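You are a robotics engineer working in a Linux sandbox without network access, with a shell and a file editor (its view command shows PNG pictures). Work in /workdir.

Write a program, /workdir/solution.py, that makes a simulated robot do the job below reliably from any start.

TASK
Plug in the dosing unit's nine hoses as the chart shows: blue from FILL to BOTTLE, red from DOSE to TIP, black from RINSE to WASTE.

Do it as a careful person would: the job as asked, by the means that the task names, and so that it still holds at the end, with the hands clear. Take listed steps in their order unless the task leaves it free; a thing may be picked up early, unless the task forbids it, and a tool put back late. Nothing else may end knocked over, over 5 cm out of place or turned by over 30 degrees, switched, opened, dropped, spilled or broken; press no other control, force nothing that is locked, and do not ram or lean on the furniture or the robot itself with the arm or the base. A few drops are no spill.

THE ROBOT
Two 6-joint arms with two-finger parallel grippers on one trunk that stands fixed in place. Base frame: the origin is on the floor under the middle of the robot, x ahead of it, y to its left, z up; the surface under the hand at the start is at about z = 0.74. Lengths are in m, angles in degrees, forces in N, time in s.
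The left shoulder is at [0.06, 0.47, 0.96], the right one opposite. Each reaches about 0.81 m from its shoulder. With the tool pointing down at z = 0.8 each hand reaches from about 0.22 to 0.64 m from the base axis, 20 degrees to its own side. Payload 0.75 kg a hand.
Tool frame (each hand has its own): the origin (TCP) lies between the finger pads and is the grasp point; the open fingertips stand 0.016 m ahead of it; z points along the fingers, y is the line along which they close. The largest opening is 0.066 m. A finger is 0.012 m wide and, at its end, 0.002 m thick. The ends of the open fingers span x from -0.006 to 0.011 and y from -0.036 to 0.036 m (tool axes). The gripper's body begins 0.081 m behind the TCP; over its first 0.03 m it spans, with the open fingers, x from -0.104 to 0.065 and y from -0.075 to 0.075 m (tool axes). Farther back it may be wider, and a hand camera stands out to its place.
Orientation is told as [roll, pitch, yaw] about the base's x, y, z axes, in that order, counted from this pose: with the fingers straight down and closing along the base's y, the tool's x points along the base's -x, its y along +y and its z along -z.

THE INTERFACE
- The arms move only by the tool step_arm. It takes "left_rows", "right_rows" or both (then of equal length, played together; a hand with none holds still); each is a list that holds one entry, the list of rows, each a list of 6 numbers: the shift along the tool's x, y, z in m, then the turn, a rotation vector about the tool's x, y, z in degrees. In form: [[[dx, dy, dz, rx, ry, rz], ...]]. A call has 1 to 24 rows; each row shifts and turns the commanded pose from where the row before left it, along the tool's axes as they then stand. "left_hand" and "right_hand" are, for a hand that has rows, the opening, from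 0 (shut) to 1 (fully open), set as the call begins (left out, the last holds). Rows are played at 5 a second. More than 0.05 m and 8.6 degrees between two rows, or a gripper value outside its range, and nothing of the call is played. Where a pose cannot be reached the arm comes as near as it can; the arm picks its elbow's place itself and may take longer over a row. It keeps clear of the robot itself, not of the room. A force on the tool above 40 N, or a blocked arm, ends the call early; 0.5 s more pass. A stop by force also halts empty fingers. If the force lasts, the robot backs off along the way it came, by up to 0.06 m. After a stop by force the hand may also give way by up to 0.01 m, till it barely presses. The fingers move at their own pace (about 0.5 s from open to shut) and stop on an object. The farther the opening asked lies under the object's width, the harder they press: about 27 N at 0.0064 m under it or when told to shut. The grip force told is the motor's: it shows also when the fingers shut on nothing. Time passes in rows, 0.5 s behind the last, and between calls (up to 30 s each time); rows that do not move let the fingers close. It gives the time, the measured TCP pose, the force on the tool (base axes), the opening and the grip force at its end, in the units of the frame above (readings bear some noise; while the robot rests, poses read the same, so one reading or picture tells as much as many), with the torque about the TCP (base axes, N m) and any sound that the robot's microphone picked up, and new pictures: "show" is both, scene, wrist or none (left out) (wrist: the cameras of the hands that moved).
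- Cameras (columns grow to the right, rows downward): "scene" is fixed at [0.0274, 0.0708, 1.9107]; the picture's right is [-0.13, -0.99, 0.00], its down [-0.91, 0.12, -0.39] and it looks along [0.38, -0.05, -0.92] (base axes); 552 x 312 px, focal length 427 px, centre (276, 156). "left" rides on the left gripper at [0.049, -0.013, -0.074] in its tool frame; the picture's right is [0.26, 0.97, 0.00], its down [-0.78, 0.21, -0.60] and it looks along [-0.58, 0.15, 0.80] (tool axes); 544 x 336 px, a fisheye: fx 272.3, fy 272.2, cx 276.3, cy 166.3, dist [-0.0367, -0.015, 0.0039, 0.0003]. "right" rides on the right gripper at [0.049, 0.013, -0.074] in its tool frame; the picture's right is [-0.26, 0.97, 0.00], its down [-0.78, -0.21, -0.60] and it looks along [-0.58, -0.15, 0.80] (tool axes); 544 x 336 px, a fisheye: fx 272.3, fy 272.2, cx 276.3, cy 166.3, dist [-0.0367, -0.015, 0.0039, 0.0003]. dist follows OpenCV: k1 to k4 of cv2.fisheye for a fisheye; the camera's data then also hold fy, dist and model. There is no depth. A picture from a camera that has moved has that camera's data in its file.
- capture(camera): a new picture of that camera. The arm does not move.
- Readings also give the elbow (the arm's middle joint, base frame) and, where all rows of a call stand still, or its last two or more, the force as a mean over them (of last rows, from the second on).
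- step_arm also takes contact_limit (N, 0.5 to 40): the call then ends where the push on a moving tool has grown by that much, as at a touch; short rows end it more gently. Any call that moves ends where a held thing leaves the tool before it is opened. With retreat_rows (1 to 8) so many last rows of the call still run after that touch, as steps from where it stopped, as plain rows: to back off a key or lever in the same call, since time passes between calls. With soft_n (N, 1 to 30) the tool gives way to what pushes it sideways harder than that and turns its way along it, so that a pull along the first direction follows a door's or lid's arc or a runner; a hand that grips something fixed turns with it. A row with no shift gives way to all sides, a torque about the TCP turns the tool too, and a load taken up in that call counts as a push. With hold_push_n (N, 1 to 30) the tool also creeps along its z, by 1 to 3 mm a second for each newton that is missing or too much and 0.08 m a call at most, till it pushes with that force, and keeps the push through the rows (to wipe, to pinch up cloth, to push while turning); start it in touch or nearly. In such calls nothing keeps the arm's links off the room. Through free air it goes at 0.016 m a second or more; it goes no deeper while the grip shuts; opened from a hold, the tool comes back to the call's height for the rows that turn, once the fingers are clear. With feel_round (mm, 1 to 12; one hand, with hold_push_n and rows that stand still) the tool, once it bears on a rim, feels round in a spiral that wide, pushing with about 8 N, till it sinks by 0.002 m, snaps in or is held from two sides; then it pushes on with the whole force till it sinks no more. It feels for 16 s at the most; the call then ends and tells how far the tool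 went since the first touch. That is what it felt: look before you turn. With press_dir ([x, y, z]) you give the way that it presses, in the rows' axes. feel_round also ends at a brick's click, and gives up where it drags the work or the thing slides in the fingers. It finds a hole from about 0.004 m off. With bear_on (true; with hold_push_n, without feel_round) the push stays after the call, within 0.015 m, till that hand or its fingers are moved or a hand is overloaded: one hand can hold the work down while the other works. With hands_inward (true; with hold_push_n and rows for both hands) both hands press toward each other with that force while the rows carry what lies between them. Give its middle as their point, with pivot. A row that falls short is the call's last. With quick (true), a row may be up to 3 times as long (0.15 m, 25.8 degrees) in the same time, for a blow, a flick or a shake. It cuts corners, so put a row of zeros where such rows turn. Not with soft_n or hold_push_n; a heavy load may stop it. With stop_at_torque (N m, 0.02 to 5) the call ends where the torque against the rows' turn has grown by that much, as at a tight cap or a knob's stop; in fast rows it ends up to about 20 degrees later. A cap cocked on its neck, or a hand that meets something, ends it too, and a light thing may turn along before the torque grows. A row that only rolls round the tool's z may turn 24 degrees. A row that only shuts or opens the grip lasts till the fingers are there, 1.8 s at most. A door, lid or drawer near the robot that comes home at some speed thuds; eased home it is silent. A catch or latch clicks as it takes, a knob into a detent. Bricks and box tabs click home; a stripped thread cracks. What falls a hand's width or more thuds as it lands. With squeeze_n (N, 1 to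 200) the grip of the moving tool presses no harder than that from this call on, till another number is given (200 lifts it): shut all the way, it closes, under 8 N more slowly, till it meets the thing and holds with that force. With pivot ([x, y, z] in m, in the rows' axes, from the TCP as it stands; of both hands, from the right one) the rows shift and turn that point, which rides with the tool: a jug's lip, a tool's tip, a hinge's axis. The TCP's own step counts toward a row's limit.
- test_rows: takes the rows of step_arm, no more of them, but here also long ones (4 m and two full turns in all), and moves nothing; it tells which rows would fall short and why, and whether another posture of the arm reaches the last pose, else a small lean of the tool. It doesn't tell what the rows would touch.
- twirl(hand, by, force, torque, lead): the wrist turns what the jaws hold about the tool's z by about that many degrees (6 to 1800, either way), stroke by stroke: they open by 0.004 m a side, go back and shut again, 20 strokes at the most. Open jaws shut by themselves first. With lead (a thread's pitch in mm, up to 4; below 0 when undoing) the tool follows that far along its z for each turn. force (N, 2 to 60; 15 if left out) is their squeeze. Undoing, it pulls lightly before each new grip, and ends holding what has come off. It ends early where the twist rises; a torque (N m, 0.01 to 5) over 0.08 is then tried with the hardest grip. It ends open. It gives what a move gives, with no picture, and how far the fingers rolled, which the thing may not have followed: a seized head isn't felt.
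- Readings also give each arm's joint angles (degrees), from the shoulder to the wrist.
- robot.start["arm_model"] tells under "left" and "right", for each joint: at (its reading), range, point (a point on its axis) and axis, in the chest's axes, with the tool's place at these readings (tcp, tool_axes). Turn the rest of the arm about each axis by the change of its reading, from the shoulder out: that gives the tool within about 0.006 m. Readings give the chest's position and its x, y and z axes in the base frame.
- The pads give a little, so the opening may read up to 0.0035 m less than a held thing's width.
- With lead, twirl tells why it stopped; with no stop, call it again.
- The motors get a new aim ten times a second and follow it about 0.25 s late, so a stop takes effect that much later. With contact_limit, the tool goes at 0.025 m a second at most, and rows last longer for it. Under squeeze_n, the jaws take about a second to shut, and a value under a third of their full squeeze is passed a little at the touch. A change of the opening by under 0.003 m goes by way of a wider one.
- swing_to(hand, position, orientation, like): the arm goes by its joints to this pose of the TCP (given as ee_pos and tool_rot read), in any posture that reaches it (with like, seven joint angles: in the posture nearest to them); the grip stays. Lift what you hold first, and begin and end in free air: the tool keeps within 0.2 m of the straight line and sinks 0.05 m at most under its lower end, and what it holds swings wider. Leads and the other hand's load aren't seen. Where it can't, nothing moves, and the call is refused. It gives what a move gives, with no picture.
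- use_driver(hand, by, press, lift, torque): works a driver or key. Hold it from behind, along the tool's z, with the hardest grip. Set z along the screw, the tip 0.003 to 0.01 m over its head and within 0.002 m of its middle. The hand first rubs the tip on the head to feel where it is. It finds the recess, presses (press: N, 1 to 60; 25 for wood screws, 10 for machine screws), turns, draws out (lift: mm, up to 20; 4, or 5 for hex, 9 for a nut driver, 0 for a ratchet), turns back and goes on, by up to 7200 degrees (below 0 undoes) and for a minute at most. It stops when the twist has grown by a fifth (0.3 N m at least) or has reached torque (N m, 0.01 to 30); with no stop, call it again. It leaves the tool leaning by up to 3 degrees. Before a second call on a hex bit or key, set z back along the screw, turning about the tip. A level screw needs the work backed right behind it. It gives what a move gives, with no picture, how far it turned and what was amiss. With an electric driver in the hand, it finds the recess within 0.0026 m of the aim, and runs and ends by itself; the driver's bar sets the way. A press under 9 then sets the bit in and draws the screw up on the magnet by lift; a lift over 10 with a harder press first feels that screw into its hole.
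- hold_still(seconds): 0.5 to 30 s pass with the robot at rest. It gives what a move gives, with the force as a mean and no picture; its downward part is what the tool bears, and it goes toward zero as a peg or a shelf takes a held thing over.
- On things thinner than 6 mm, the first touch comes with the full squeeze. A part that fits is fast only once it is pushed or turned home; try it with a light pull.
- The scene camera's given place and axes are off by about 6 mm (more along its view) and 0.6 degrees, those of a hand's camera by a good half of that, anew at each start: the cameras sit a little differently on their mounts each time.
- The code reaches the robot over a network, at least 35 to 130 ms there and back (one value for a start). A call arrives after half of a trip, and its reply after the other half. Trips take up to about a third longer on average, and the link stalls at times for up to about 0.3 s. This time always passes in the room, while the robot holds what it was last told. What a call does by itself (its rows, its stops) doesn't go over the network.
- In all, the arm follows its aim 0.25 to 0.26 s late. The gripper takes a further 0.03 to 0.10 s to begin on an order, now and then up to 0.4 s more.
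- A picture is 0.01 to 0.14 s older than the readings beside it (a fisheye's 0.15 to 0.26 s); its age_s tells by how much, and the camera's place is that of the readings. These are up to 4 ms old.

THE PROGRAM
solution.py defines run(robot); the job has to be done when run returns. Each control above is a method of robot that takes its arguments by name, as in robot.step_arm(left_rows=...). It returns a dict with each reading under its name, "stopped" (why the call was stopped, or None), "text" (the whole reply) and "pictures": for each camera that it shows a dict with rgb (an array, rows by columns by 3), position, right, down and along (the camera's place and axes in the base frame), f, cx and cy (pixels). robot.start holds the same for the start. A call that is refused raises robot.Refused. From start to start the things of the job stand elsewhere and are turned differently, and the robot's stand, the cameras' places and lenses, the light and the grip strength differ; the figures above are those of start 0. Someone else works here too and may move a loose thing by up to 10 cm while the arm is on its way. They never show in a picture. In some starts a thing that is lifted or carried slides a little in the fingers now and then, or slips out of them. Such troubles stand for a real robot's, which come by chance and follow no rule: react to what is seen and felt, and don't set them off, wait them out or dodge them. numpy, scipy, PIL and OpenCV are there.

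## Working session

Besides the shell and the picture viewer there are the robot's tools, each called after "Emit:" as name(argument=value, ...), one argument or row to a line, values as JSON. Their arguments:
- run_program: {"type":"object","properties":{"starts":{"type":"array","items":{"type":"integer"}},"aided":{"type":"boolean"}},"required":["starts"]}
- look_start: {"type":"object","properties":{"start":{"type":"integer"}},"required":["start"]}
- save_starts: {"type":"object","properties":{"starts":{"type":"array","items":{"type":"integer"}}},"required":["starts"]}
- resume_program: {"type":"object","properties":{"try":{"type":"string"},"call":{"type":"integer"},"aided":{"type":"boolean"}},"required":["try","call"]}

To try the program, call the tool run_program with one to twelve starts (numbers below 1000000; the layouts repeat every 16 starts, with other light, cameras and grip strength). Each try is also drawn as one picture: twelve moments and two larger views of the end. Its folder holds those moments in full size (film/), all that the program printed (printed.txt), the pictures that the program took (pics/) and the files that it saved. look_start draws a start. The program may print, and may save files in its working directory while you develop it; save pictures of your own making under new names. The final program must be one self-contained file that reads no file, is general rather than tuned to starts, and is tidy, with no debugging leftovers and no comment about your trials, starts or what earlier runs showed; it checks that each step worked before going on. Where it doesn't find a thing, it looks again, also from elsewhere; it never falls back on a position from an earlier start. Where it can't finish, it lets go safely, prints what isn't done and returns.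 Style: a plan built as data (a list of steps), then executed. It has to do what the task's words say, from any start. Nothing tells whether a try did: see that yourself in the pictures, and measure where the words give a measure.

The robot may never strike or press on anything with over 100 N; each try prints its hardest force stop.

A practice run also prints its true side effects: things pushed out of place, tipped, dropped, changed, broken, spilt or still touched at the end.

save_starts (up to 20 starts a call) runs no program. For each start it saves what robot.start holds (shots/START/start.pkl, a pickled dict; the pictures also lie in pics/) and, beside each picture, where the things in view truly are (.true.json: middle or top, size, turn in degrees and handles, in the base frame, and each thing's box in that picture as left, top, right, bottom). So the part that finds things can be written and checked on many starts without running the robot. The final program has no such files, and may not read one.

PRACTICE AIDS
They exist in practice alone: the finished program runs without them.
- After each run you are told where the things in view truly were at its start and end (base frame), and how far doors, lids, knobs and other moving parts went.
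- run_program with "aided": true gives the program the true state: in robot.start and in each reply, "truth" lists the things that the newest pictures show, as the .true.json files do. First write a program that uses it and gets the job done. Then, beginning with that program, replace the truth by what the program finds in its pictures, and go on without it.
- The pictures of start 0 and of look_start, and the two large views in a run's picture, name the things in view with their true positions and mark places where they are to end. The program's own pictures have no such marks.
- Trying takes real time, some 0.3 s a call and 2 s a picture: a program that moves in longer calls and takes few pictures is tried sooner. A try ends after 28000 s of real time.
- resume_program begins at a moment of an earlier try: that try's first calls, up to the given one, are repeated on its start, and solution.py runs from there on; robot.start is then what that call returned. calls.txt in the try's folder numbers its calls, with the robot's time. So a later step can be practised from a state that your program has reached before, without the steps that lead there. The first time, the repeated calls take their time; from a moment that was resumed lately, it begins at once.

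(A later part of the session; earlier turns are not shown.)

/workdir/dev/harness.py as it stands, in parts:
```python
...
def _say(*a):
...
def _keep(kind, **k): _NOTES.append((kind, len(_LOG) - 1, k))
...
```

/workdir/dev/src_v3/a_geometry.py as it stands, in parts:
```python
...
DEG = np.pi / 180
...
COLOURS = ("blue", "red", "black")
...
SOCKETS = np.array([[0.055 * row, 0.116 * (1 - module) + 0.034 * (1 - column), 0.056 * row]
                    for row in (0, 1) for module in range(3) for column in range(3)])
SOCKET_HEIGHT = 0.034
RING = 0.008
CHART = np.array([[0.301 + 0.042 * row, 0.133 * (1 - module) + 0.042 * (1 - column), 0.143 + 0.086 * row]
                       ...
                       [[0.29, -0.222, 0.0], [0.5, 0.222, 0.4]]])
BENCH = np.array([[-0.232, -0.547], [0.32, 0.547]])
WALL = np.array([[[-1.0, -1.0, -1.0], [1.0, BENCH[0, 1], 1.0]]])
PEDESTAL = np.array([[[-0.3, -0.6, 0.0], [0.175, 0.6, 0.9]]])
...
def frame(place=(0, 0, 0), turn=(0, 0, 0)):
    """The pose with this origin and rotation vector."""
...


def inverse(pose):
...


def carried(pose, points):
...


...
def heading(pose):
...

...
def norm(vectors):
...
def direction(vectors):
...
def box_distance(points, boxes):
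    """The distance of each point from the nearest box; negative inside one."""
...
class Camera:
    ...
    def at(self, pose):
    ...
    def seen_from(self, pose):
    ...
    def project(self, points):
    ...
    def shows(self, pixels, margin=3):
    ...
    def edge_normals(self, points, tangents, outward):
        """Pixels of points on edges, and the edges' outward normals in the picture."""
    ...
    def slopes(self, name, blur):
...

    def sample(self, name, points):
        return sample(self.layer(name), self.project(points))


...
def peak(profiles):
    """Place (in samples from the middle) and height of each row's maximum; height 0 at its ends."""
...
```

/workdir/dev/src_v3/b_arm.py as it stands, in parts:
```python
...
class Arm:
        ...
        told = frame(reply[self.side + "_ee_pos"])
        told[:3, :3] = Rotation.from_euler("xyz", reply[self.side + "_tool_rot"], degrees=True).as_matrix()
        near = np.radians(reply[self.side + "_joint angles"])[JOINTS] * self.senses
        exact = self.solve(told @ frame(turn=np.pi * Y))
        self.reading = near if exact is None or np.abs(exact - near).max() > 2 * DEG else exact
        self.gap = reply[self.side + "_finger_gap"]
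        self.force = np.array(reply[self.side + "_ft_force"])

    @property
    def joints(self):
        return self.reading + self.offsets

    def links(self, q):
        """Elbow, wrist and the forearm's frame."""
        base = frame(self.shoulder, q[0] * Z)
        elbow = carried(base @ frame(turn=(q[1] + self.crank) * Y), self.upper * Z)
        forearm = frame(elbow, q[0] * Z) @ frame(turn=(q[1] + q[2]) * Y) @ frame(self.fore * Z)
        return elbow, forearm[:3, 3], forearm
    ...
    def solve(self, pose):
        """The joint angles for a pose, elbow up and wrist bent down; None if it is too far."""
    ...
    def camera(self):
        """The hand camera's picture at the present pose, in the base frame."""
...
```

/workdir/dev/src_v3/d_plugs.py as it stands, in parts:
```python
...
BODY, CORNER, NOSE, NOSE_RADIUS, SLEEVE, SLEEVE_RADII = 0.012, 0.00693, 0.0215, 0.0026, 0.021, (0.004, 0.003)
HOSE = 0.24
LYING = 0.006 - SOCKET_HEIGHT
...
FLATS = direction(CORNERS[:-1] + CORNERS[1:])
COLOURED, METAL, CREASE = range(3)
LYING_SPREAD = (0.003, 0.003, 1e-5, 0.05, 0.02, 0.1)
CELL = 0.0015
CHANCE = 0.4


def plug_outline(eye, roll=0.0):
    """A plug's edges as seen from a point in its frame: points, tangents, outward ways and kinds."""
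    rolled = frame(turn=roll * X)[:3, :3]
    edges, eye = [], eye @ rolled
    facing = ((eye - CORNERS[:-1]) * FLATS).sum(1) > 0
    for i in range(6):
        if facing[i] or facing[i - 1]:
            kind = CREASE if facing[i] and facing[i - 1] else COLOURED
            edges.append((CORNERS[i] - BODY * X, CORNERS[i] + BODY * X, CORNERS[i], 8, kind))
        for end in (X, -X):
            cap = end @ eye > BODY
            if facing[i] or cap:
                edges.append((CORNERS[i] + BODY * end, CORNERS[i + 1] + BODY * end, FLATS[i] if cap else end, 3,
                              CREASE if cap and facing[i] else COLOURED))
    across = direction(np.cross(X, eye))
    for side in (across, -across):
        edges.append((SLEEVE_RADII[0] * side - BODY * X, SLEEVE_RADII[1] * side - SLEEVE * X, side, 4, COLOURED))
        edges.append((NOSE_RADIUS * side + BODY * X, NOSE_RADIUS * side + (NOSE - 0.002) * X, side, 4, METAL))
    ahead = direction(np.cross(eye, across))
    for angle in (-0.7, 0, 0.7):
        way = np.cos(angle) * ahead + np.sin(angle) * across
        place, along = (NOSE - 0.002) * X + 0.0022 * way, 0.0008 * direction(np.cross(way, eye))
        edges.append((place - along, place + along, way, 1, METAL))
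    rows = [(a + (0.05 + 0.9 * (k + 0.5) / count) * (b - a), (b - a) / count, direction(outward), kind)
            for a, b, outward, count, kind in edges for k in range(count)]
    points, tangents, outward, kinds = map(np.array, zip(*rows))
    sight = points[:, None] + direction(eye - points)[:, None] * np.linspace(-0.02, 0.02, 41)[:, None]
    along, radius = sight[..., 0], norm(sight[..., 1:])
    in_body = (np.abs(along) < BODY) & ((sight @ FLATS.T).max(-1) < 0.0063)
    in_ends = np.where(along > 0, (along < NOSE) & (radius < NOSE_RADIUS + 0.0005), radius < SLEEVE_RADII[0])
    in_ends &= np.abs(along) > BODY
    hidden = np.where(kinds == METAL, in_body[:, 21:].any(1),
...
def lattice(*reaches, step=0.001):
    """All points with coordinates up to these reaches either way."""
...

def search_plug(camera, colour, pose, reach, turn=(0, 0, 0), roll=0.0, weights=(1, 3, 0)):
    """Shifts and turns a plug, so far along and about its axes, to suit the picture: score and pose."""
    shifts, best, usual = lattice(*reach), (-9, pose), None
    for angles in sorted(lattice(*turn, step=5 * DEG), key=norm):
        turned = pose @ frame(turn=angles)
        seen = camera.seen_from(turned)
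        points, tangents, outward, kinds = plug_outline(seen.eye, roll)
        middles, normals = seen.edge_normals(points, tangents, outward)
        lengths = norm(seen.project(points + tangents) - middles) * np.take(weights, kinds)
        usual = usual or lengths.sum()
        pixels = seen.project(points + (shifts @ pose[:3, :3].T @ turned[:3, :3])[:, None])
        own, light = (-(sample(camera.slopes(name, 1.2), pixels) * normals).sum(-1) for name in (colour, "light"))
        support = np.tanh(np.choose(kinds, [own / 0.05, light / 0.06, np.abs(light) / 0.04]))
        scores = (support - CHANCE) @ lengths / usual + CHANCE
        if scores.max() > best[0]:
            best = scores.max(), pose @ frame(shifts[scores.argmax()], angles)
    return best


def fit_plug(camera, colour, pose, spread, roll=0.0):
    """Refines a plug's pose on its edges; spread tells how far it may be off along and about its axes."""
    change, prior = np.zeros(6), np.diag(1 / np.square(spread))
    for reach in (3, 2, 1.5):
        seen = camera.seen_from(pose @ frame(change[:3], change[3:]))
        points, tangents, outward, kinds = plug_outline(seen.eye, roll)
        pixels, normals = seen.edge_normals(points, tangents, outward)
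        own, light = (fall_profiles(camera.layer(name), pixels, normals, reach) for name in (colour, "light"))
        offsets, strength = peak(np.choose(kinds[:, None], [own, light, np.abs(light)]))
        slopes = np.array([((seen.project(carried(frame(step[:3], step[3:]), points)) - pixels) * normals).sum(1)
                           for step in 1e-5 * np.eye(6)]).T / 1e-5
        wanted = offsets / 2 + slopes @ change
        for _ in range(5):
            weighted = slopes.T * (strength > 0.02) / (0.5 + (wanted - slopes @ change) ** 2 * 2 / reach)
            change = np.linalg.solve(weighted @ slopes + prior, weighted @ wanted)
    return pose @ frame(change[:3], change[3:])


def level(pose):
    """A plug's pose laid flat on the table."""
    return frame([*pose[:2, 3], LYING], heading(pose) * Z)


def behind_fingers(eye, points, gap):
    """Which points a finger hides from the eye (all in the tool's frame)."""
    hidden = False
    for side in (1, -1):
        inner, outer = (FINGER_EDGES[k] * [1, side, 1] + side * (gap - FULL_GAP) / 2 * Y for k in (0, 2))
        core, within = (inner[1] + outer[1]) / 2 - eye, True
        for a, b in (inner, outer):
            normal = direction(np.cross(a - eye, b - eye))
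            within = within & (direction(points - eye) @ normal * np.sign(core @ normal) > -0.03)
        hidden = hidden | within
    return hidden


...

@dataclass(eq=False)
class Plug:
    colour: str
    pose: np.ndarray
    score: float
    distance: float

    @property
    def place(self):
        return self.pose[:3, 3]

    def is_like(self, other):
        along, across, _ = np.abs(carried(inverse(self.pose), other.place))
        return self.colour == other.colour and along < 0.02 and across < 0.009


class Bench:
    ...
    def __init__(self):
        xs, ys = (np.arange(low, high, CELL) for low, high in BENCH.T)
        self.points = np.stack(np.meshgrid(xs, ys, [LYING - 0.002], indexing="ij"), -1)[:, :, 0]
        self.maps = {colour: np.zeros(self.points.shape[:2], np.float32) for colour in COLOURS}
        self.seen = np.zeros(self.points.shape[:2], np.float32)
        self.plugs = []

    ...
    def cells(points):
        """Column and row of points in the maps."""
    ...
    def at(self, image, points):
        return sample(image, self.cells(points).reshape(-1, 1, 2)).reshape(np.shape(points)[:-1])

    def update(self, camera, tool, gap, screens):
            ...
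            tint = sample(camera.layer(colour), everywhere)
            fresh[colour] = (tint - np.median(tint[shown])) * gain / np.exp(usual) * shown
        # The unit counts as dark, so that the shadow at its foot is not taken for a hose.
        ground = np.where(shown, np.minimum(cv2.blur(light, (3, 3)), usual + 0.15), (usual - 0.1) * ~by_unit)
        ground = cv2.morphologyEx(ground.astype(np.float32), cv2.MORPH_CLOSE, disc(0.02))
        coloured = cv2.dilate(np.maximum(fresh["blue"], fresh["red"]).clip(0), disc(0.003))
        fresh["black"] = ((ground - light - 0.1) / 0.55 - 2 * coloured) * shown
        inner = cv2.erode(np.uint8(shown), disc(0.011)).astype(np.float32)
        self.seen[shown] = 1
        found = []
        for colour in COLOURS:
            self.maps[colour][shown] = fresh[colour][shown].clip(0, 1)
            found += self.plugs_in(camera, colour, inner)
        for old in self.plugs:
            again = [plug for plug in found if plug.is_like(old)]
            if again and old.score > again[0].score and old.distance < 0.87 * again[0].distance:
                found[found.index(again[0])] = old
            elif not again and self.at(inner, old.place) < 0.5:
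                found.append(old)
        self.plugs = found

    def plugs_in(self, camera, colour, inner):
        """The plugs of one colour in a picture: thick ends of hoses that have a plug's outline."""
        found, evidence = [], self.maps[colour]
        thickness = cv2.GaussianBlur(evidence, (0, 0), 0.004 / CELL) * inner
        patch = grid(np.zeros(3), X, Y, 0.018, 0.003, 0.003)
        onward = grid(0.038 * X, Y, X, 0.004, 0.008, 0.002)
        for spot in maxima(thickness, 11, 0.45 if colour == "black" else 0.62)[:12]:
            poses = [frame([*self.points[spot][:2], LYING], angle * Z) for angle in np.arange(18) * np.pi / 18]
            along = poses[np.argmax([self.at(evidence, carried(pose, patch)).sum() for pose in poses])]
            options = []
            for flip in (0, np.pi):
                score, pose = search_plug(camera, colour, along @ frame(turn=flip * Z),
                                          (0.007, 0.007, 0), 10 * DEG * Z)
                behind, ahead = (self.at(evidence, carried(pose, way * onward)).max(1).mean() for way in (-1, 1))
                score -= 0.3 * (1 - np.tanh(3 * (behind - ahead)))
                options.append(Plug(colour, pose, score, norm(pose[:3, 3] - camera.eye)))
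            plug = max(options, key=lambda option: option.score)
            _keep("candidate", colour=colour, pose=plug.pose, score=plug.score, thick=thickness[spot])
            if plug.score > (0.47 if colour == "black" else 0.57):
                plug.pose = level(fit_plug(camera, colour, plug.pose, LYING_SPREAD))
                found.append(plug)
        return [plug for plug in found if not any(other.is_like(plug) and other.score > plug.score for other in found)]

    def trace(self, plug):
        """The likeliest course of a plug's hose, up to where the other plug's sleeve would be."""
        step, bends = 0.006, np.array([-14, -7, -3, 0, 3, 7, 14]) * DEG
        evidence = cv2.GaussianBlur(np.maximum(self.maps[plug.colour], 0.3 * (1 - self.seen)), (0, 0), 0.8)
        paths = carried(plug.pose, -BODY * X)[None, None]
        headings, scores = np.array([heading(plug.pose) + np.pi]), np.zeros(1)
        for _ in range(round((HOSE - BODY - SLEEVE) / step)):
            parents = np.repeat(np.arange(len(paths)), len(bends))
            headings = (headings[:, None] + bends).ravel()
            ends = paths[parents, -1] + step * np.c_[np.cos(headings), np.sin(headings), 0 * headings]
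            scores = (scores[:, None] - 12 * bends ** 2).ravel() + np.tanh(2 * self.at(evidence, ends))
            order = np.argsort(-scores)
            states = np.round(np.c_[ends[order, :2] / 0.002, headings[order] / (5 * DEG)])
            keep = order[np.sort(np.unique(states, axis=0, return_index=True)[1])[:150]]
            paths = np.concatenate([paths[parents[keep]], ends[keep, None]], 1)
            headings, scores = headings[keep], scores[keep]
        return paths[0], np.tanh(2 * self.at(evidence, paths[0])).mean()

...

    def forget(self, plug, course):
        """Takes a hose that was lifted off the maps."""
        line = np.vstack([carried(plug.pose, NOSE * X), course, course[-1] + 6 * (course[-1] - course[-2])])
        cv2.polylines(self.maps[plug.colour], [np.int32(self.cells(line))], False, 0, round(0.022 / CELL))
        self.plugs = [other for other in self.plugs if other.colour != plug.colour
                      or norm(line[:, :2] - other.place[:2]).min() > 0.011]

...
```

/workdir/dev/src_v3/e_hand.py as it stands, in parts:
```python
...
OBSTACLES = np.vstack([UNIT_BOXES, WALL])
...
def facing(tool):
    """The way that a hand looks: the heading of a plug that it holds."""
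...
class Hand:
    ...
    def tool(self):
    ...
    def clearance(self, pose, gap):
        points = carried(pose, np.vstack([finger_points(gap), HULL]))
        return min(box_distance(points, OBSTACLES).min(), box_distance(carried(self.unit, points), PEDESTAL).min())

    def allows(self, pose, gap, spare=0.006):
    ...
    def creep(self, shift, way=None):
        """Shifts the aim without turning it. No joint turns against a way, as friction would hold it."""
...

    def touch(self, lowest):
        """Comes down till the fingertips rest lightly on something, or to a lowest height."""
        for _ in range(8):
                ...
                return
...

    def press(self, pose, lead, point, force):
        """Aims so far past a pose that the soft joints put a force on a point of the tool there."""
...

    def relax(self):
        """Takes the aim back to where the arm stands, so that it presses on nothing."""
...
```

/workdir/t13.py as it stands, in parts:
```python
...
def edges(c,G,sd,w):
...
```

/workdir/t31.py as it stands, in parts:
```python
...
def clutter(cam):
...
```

```bash
cd /workdir && python3 - <<'EOF'
import re
def sub(f,a,b,cnt=1):
    s=open(f).read();assert s.count(a)>=1,(f,a[:60]);open(f,'w').write(s.replace(a,b) if cnt==0 else s.replace(a,b,cnt))
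def between(f,a,b,new):
    s=open(f).read();i=s.index(a);j=s.index(b,i);open(f,'w').write(s[:i]+new+s[j:])
A,B,C,D,E,F=('src/'+n+'.py' for n in 'a_geometry b_arm c_calibration d_plugs e_hand f_job'.split())
sub(A,'RING = 0.008','RING = 0.00787')
sub(A,'BENCH = np.array([[-0.232, -0.547], [0.32, 0.547]])','BENCH = np.array([[-0.227, -0.547], [0.32, 0.547]])')
sub(A,'''    def sample(self, name, points):''','''    def clutter(self):
        """How much of each pixel's surroundings is edge."""
        if "clutter" not in self.picture:
            self.picture["clutter"] = ndimage.gaussian_filter(np.tanh(norm(self.slopes("light", 1.2)) / 0.05), 3)
        return self.picture["clutter"]

    def sample(self, name, points):''')
sub(D,'''COLOURED, METAL, CREASE = range(3)
''','''# Kinds of edges: the outline across and along the plug, that of the nose, and inner edges across and along.
END, SIDE, METAL, CREASE, RIDGE = range(5)
''')
sub(D,'CHANCE = 0.4\n','')
sub(D,'kind = CREASE if facing[i] and facing[i - 1] else COLOURED','kind = RIDGE if facing[i] and facing[i - 1] else SIDE')
sub(D,'CREASE if cap and facing[i] else COLOURED))','CREASE if cap and facing[i] else END))')
sub(D,'SLEEVE * X, side, 4, COLOURED))','SLEEVE * X, side, 4, SIDE))')
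sub(D,'''    rows = [(a + (0.05''','''    top = direction(eye * [0, 1, 1])
    for angle in np.linspace(-1.2, 1.2, 5):
        way = np.cos(angle) * top + np.sin(angle) * across
        place, along = SLEEVE_RADII[1] * way - SLEEVE * X, 0.0009 * np.cross(X, way)
        edges.append((place - along, place + along, way, 1, CREASE))
    rows = [(a + (0.05''')
between(D,'def search_plug','def fit_plug','''def search_plug(camera, colour, pose, shifts, turns, close, prices=0.0):
    """Tries a plug's outline at each shift and turn (a pose, a roll and a price): the best score, pose and roll."""
    best, usual = (-9, pose, 0.0), None
    for turn, roll, price in turns:
        seen = camera.seen_from(pose @ turn)
        points, tangents, outward, kinds = plug_outline(seen.eye, roll)
        middles, normals = seen.edge_normals(points, tangents, outward)
        weights = np.take((1, 0.35, 1, 1, 0.35) if close else (1, 1, 3, 0, 0), kinds)
        lengths = norm(seen.project(points + tangents) - middles) * weights
        usual = usual or lengths.sum()
        pixels = seen.project(points + (shifts @ turn[:3, :3])[:, None])
        own, light = (-(sample(camera.slopes(name, 1.2), pixels) * normals).sum(-1) for name in (colour, "light"))
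        support = np.tanh(edge_strength(kinds, own, light, colour, close) / 0.05)
        if close:
            support -= 0.6 * sample(camera.clutter(), pixels)
        scores = support @ lengths / max(usual, lengths.sum() * (not close)) - prices - price
        if scores.max() > best[0]:
            best = scores.max(), pose @ frame(shifts[scores.argmax()]) @ turn, roll
    return best


def edge_strength(kinds, own, light, colour, close):
    """Picks the contrast that each kind of edge shows. From close by a black plug mirrors its surroundings."""
    outline = np.abs(own) if close and colour == "black" else own
    return np.choose(kinds, [outline, outline, np.abs(light) if close else 0.83 * light, np.abs(light), np.abs(light)])


''')
sub(D,'def fit_plug(camera, colour, pose, spread, roll=0.0):','def fit_plug(camera, colour, pose, roll, spread, close):')
sub(D,'peak(np.choose(kinds[:, None], [own, light, np.abs(light)]))','peak(edge_strength(kinds[:, None], own, light, colour, close))')
between(D,'def level(pose)','def behind_fingers','''def tipped(pitch):
    """A plug's pose over the place where it would lie flat, when its hose holds its tail up."""
    return frame(BODY * np.sin(pitch) * Z, pitch * Y)


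def lying_turns(yaws, pitches):
    """The ways in which a plug may lie, for search_plug; angles in degrees."""
    return [(frame(turn=yaw * DEG * Z) @ tipped(pitch * DEG), roll * DEG, pitch / 500)
            for pitch in pitches for yaw in yaws for roll in ((0, 30) if pitch else (0,))]


''')
between(D,'@dataclass(eq=False)\nclass Plug','    @property\n    def place','''@dataclass(eq=False)
class Plug:
    """A plug on the table: its pose as if it lay flat, and how far it is tipped from there."""
    colour: str
    score: float
    distance: float
    pose: np.ndarray = None
    pitch: float = 0.0

    def set(self, pose):
        self.pose = frame([*pose[:2, 3], LYING], heading(pose) * Z)
        self.pitch = float(np.arcsin(-pose[2, 0]).clip(0))
        return self

''')
sub(D,'''        self.seen = np.zeros(self.points.shape[:2], np.float32)
''','''        self.seen = {colour: np.zeros(self.points.shape[:2], bool) for colour in COLOURS}
''')
sub(D,'''        return sample(image, self.cells(points).reshape(-1, 1, 2)).reshape(np.shape(points)[:-1])
''','''        on_table = ((points[..., :2] > BENCH[0]) & (points[..., :2] < BENCH[1])).all(-1)
        return sample(image, self.cells(points).reshape(-1, 1, 2)).reshape(on_table.shape) * on_table
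''')
sub(D,'''        self.seen[shown] = 1
        found = []
        for colour in COLOURS:
''','''        found = []
        for colour in COLOURS:
            self.seen[colour][shown] = True
''')
between(D,'''            options = []
            for flip''','''        return [plug for plug in found if not any''','''            for pitches in ((0,), (0, 10, 20)):
                options = []
                for flip in (0, np.pi):
                    score, pose, roll = search_plug(camera, colour, along @ frame(turn=flip * Z), lattice(0.007, 0.007, 0),
                                                    lying_turns((0, 5, -5, 10, -10), pitches), False)
                    behind, ahead = (self.at(evidence, carried(pose, way * onward)).max(1).mean() for way in (-1, 1))
                    options.append((score - 0.3 * (1 - np.tanh(3 * (behind - ahead))), flip, pose, roll))
                score, _, pose, roll = max(options)
                if score < 0.25 or norm(pose[:3, 3] - camera.eye) > 0.22:
                    break
            _keep("candidate", colour=colour, pose=pose, score=score, thick=thickness[spot])
            if score > (0.47 if colour == "black" else 0.57):
                plug = Plug(colour, score, norm(pose[:3, 3] - camera.eye))
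                found.append(plug.set(fit_plug(camera, colour, pose, roll, LYING_SPREAD, False)))
''')
between(D,'    def trace(self, plug):','    def forget(','''    def trace(self, plug, end=None):
        """The likeliest course of a plug's hose, free or to a given end, and how well the maps bear it out."""
        step, bends = 0.006, np.array([-14, -7, -3, 0, 3, 7, 14]) * DEG
        evidence = np.maximum(self.maps[plug.colour], np.float32(0.32) * ~self.seen[plug.colour])
        evidence = cv2.GaussianBlur(evidence, (0, 0), 0.8)
        paths = carried(plug.pose, -BODY * X)[None, None]
        headings, scores = np.array([heading(plug.pose) + np.pi]), np.zeros(1)
        for left in reversed(range(round((HOSE - BODY - SLEEVE) / step))):
            parents = np.repeat(np.arange(len(paths)), len(bends))
            headings = (headings[:, None] + bends).ravel()
            ends = paths[parents, -1] + step * np.c_[np.cos(headings), np.sin(headings), 0 * headings]
            scores = (scores[:, None] - 12 * bends ** 2).ravel() + np.tanh(2 * self.at(evidence, ends))
            short = 0 * scores if end is None else (norm(ends[:, :2] - end[:2]) - left * step - 0.03).clip(0)
            order = np.argsort(300 * short - scores)
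            states = np.round(np.c_[ends[order, :2] / 0.002, headings[order] / (5 * DEG)])
            keep = order[np.sort(np.unique(states, axis=0, return_index=True)[1])[:150]]
            paths = np.concatenate([paths[parents[keep]], ends[keep, None]], 1)
            headings, scores = headings[keep], scores[keep]
        return paths[0], np.tanh(2 * self.at(evidence, paths[0])).mean() - 10 * short[keep[0]]

    def hoses(self, colour):
        """The plugs of a colour that have a hose, each with its course."""
        traced = [(plug, *self.trace(plug)) for plug in self.plugs if plug.colour == colour]
        return [(plug, course) for plug, course, support in traced if support > 0.58]

    def hose_to(self, colour, socket):
        """The plug and course of the hose whose other end sits in a socket, or None."""
        end, best = SOCKETS[socket] - 0.034 * X, (0.5, None)
        for plug in self.plugs:
            if plug.colour == colour and norm(plug.place - end) < HOSE + 0.01:
                course, support = self.trace(plug, end)
                if support > max(best[0], self.trace(plug)[1] - 0.15):
                    best = support, (plug, course)
        return best[1]

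    def expect(self, colour, place):
        """Notes that a hose may now lie anywhere within its length of a place."""
        self.seen[colour] &= norm(self.points[..., :2] - place[:2]) > HOSE + 0.04

''')
# hand
sub(E,'''        return min(box_distance(points, OBSTACLES).min(), box_distance(carried(self.unit, points), PEDESTAL).min())
''','''        spare = min(box_distance(points, OBSTACLES).min(), box_distance(carried(self.unit, points), PEDESTAL).min())
        q = self.arm.solve(self.unit @ pose)
        if q is None:
            return spare
        joints = carried(inverse(self.unit), self.arm.links(q)[:2])
        return min(spare, box_distance(joints, WALL).min() - 0.055)
''')
between(E,'    def touch(self, lowest):','    def press(','''    def touch(self):
        """Comes down till the fingertips rest lightly on something, by a few millimetres at the most."""
        start = self.tool[2, 3]
        for depth in 0.0014 * np.arange(1, 6):
            _say("    touch", (self.tool[2, 3] - start) * 1000, self.arm.force)
            if self.arm.force[2] > 7:
                break
            self.creep(-0.0014 * Z)
            if self.tool[2, 3] > start - depth + 0.0015:
                break
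        _say("    touched", (self.tool[2, 3] - start) * 1000, self.arm.force)
        self.relax()

''')
EOF
grep -n "search_plug\|fit_plug\|level(\|CLOSE_UP\|\.seen\b" src/*.py
```

```text
src/a_geometry.py:141:    def on_level(self, pixels, height):
src/c_calibration.py:67:        places = camera.on_level(camera.project([points[at] for at in spots]), TABLE + SOCKET_HEIGHT)
src/d_plugs.py:62:def search_plug(camera, colour, pose, shifts, turns, close, prices=0.0):
src/d_plugs.py:89:def fit_plug(camera, colour, pose, roll, spread, close):
src/d_plugs.py:113:    """The ways in which a plug may lie, for search_plug; angles in degrees."""
src/d_plugs.py:175:        self.seen = {colour: np.zeros(self.points.shape[:2], bool) for colour in COLOURS}
src/d_plugs.py:214:            self.seen[colour][shown] = True
src/d_plugs.py:237:                    score, pose, roll = search_plug(camera, colour, along @ frame(turn=flip * Z), lattice(0.007, 0.007, 0),
src/d_plugs.py:247:                found.append(plug.set(fit_plug(camera, colour, pose, roll, LYING_SPREAD, False)))
src/d_plugs.py:253:        evidence = np.maximum(self.maps[plug.colour], np.float32(0.32) * ~self.seen[plug.colour])
src/d_plugs.py:287:        self.seen[colour] &= norm(self.points[..., :2] - place[:2]) > HOSE + 0.04
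src/f_job.py:13:CLOSE_UP = (1, 0.5, 1)
src/f_job.py:247:        score, pose = search_plug(camera, plug.colour, plug.pose, (0.007, 0.005, 0), 5 * DEG * Z, weights=CLOSE_UP)
src/f_job.py:248:        pose = fit_plug(camera, plug.colour, pose, LYING_SPREAD)
src/f_job.py:253:        plug.pose = level(pose)
src/f_job.py:302:        near, wide = (max(((*search_plug(camera, colour, self.held, reach, turn * DEG * Y, roll, CLOSE_UP), roll)
src/f_job.py:307:        fitted = fit_plug(camera, colour, start, (0.001, 0.0002, 0.001 if slid else 0.0004, 0.1, 0.04, 0.005), roll)
```

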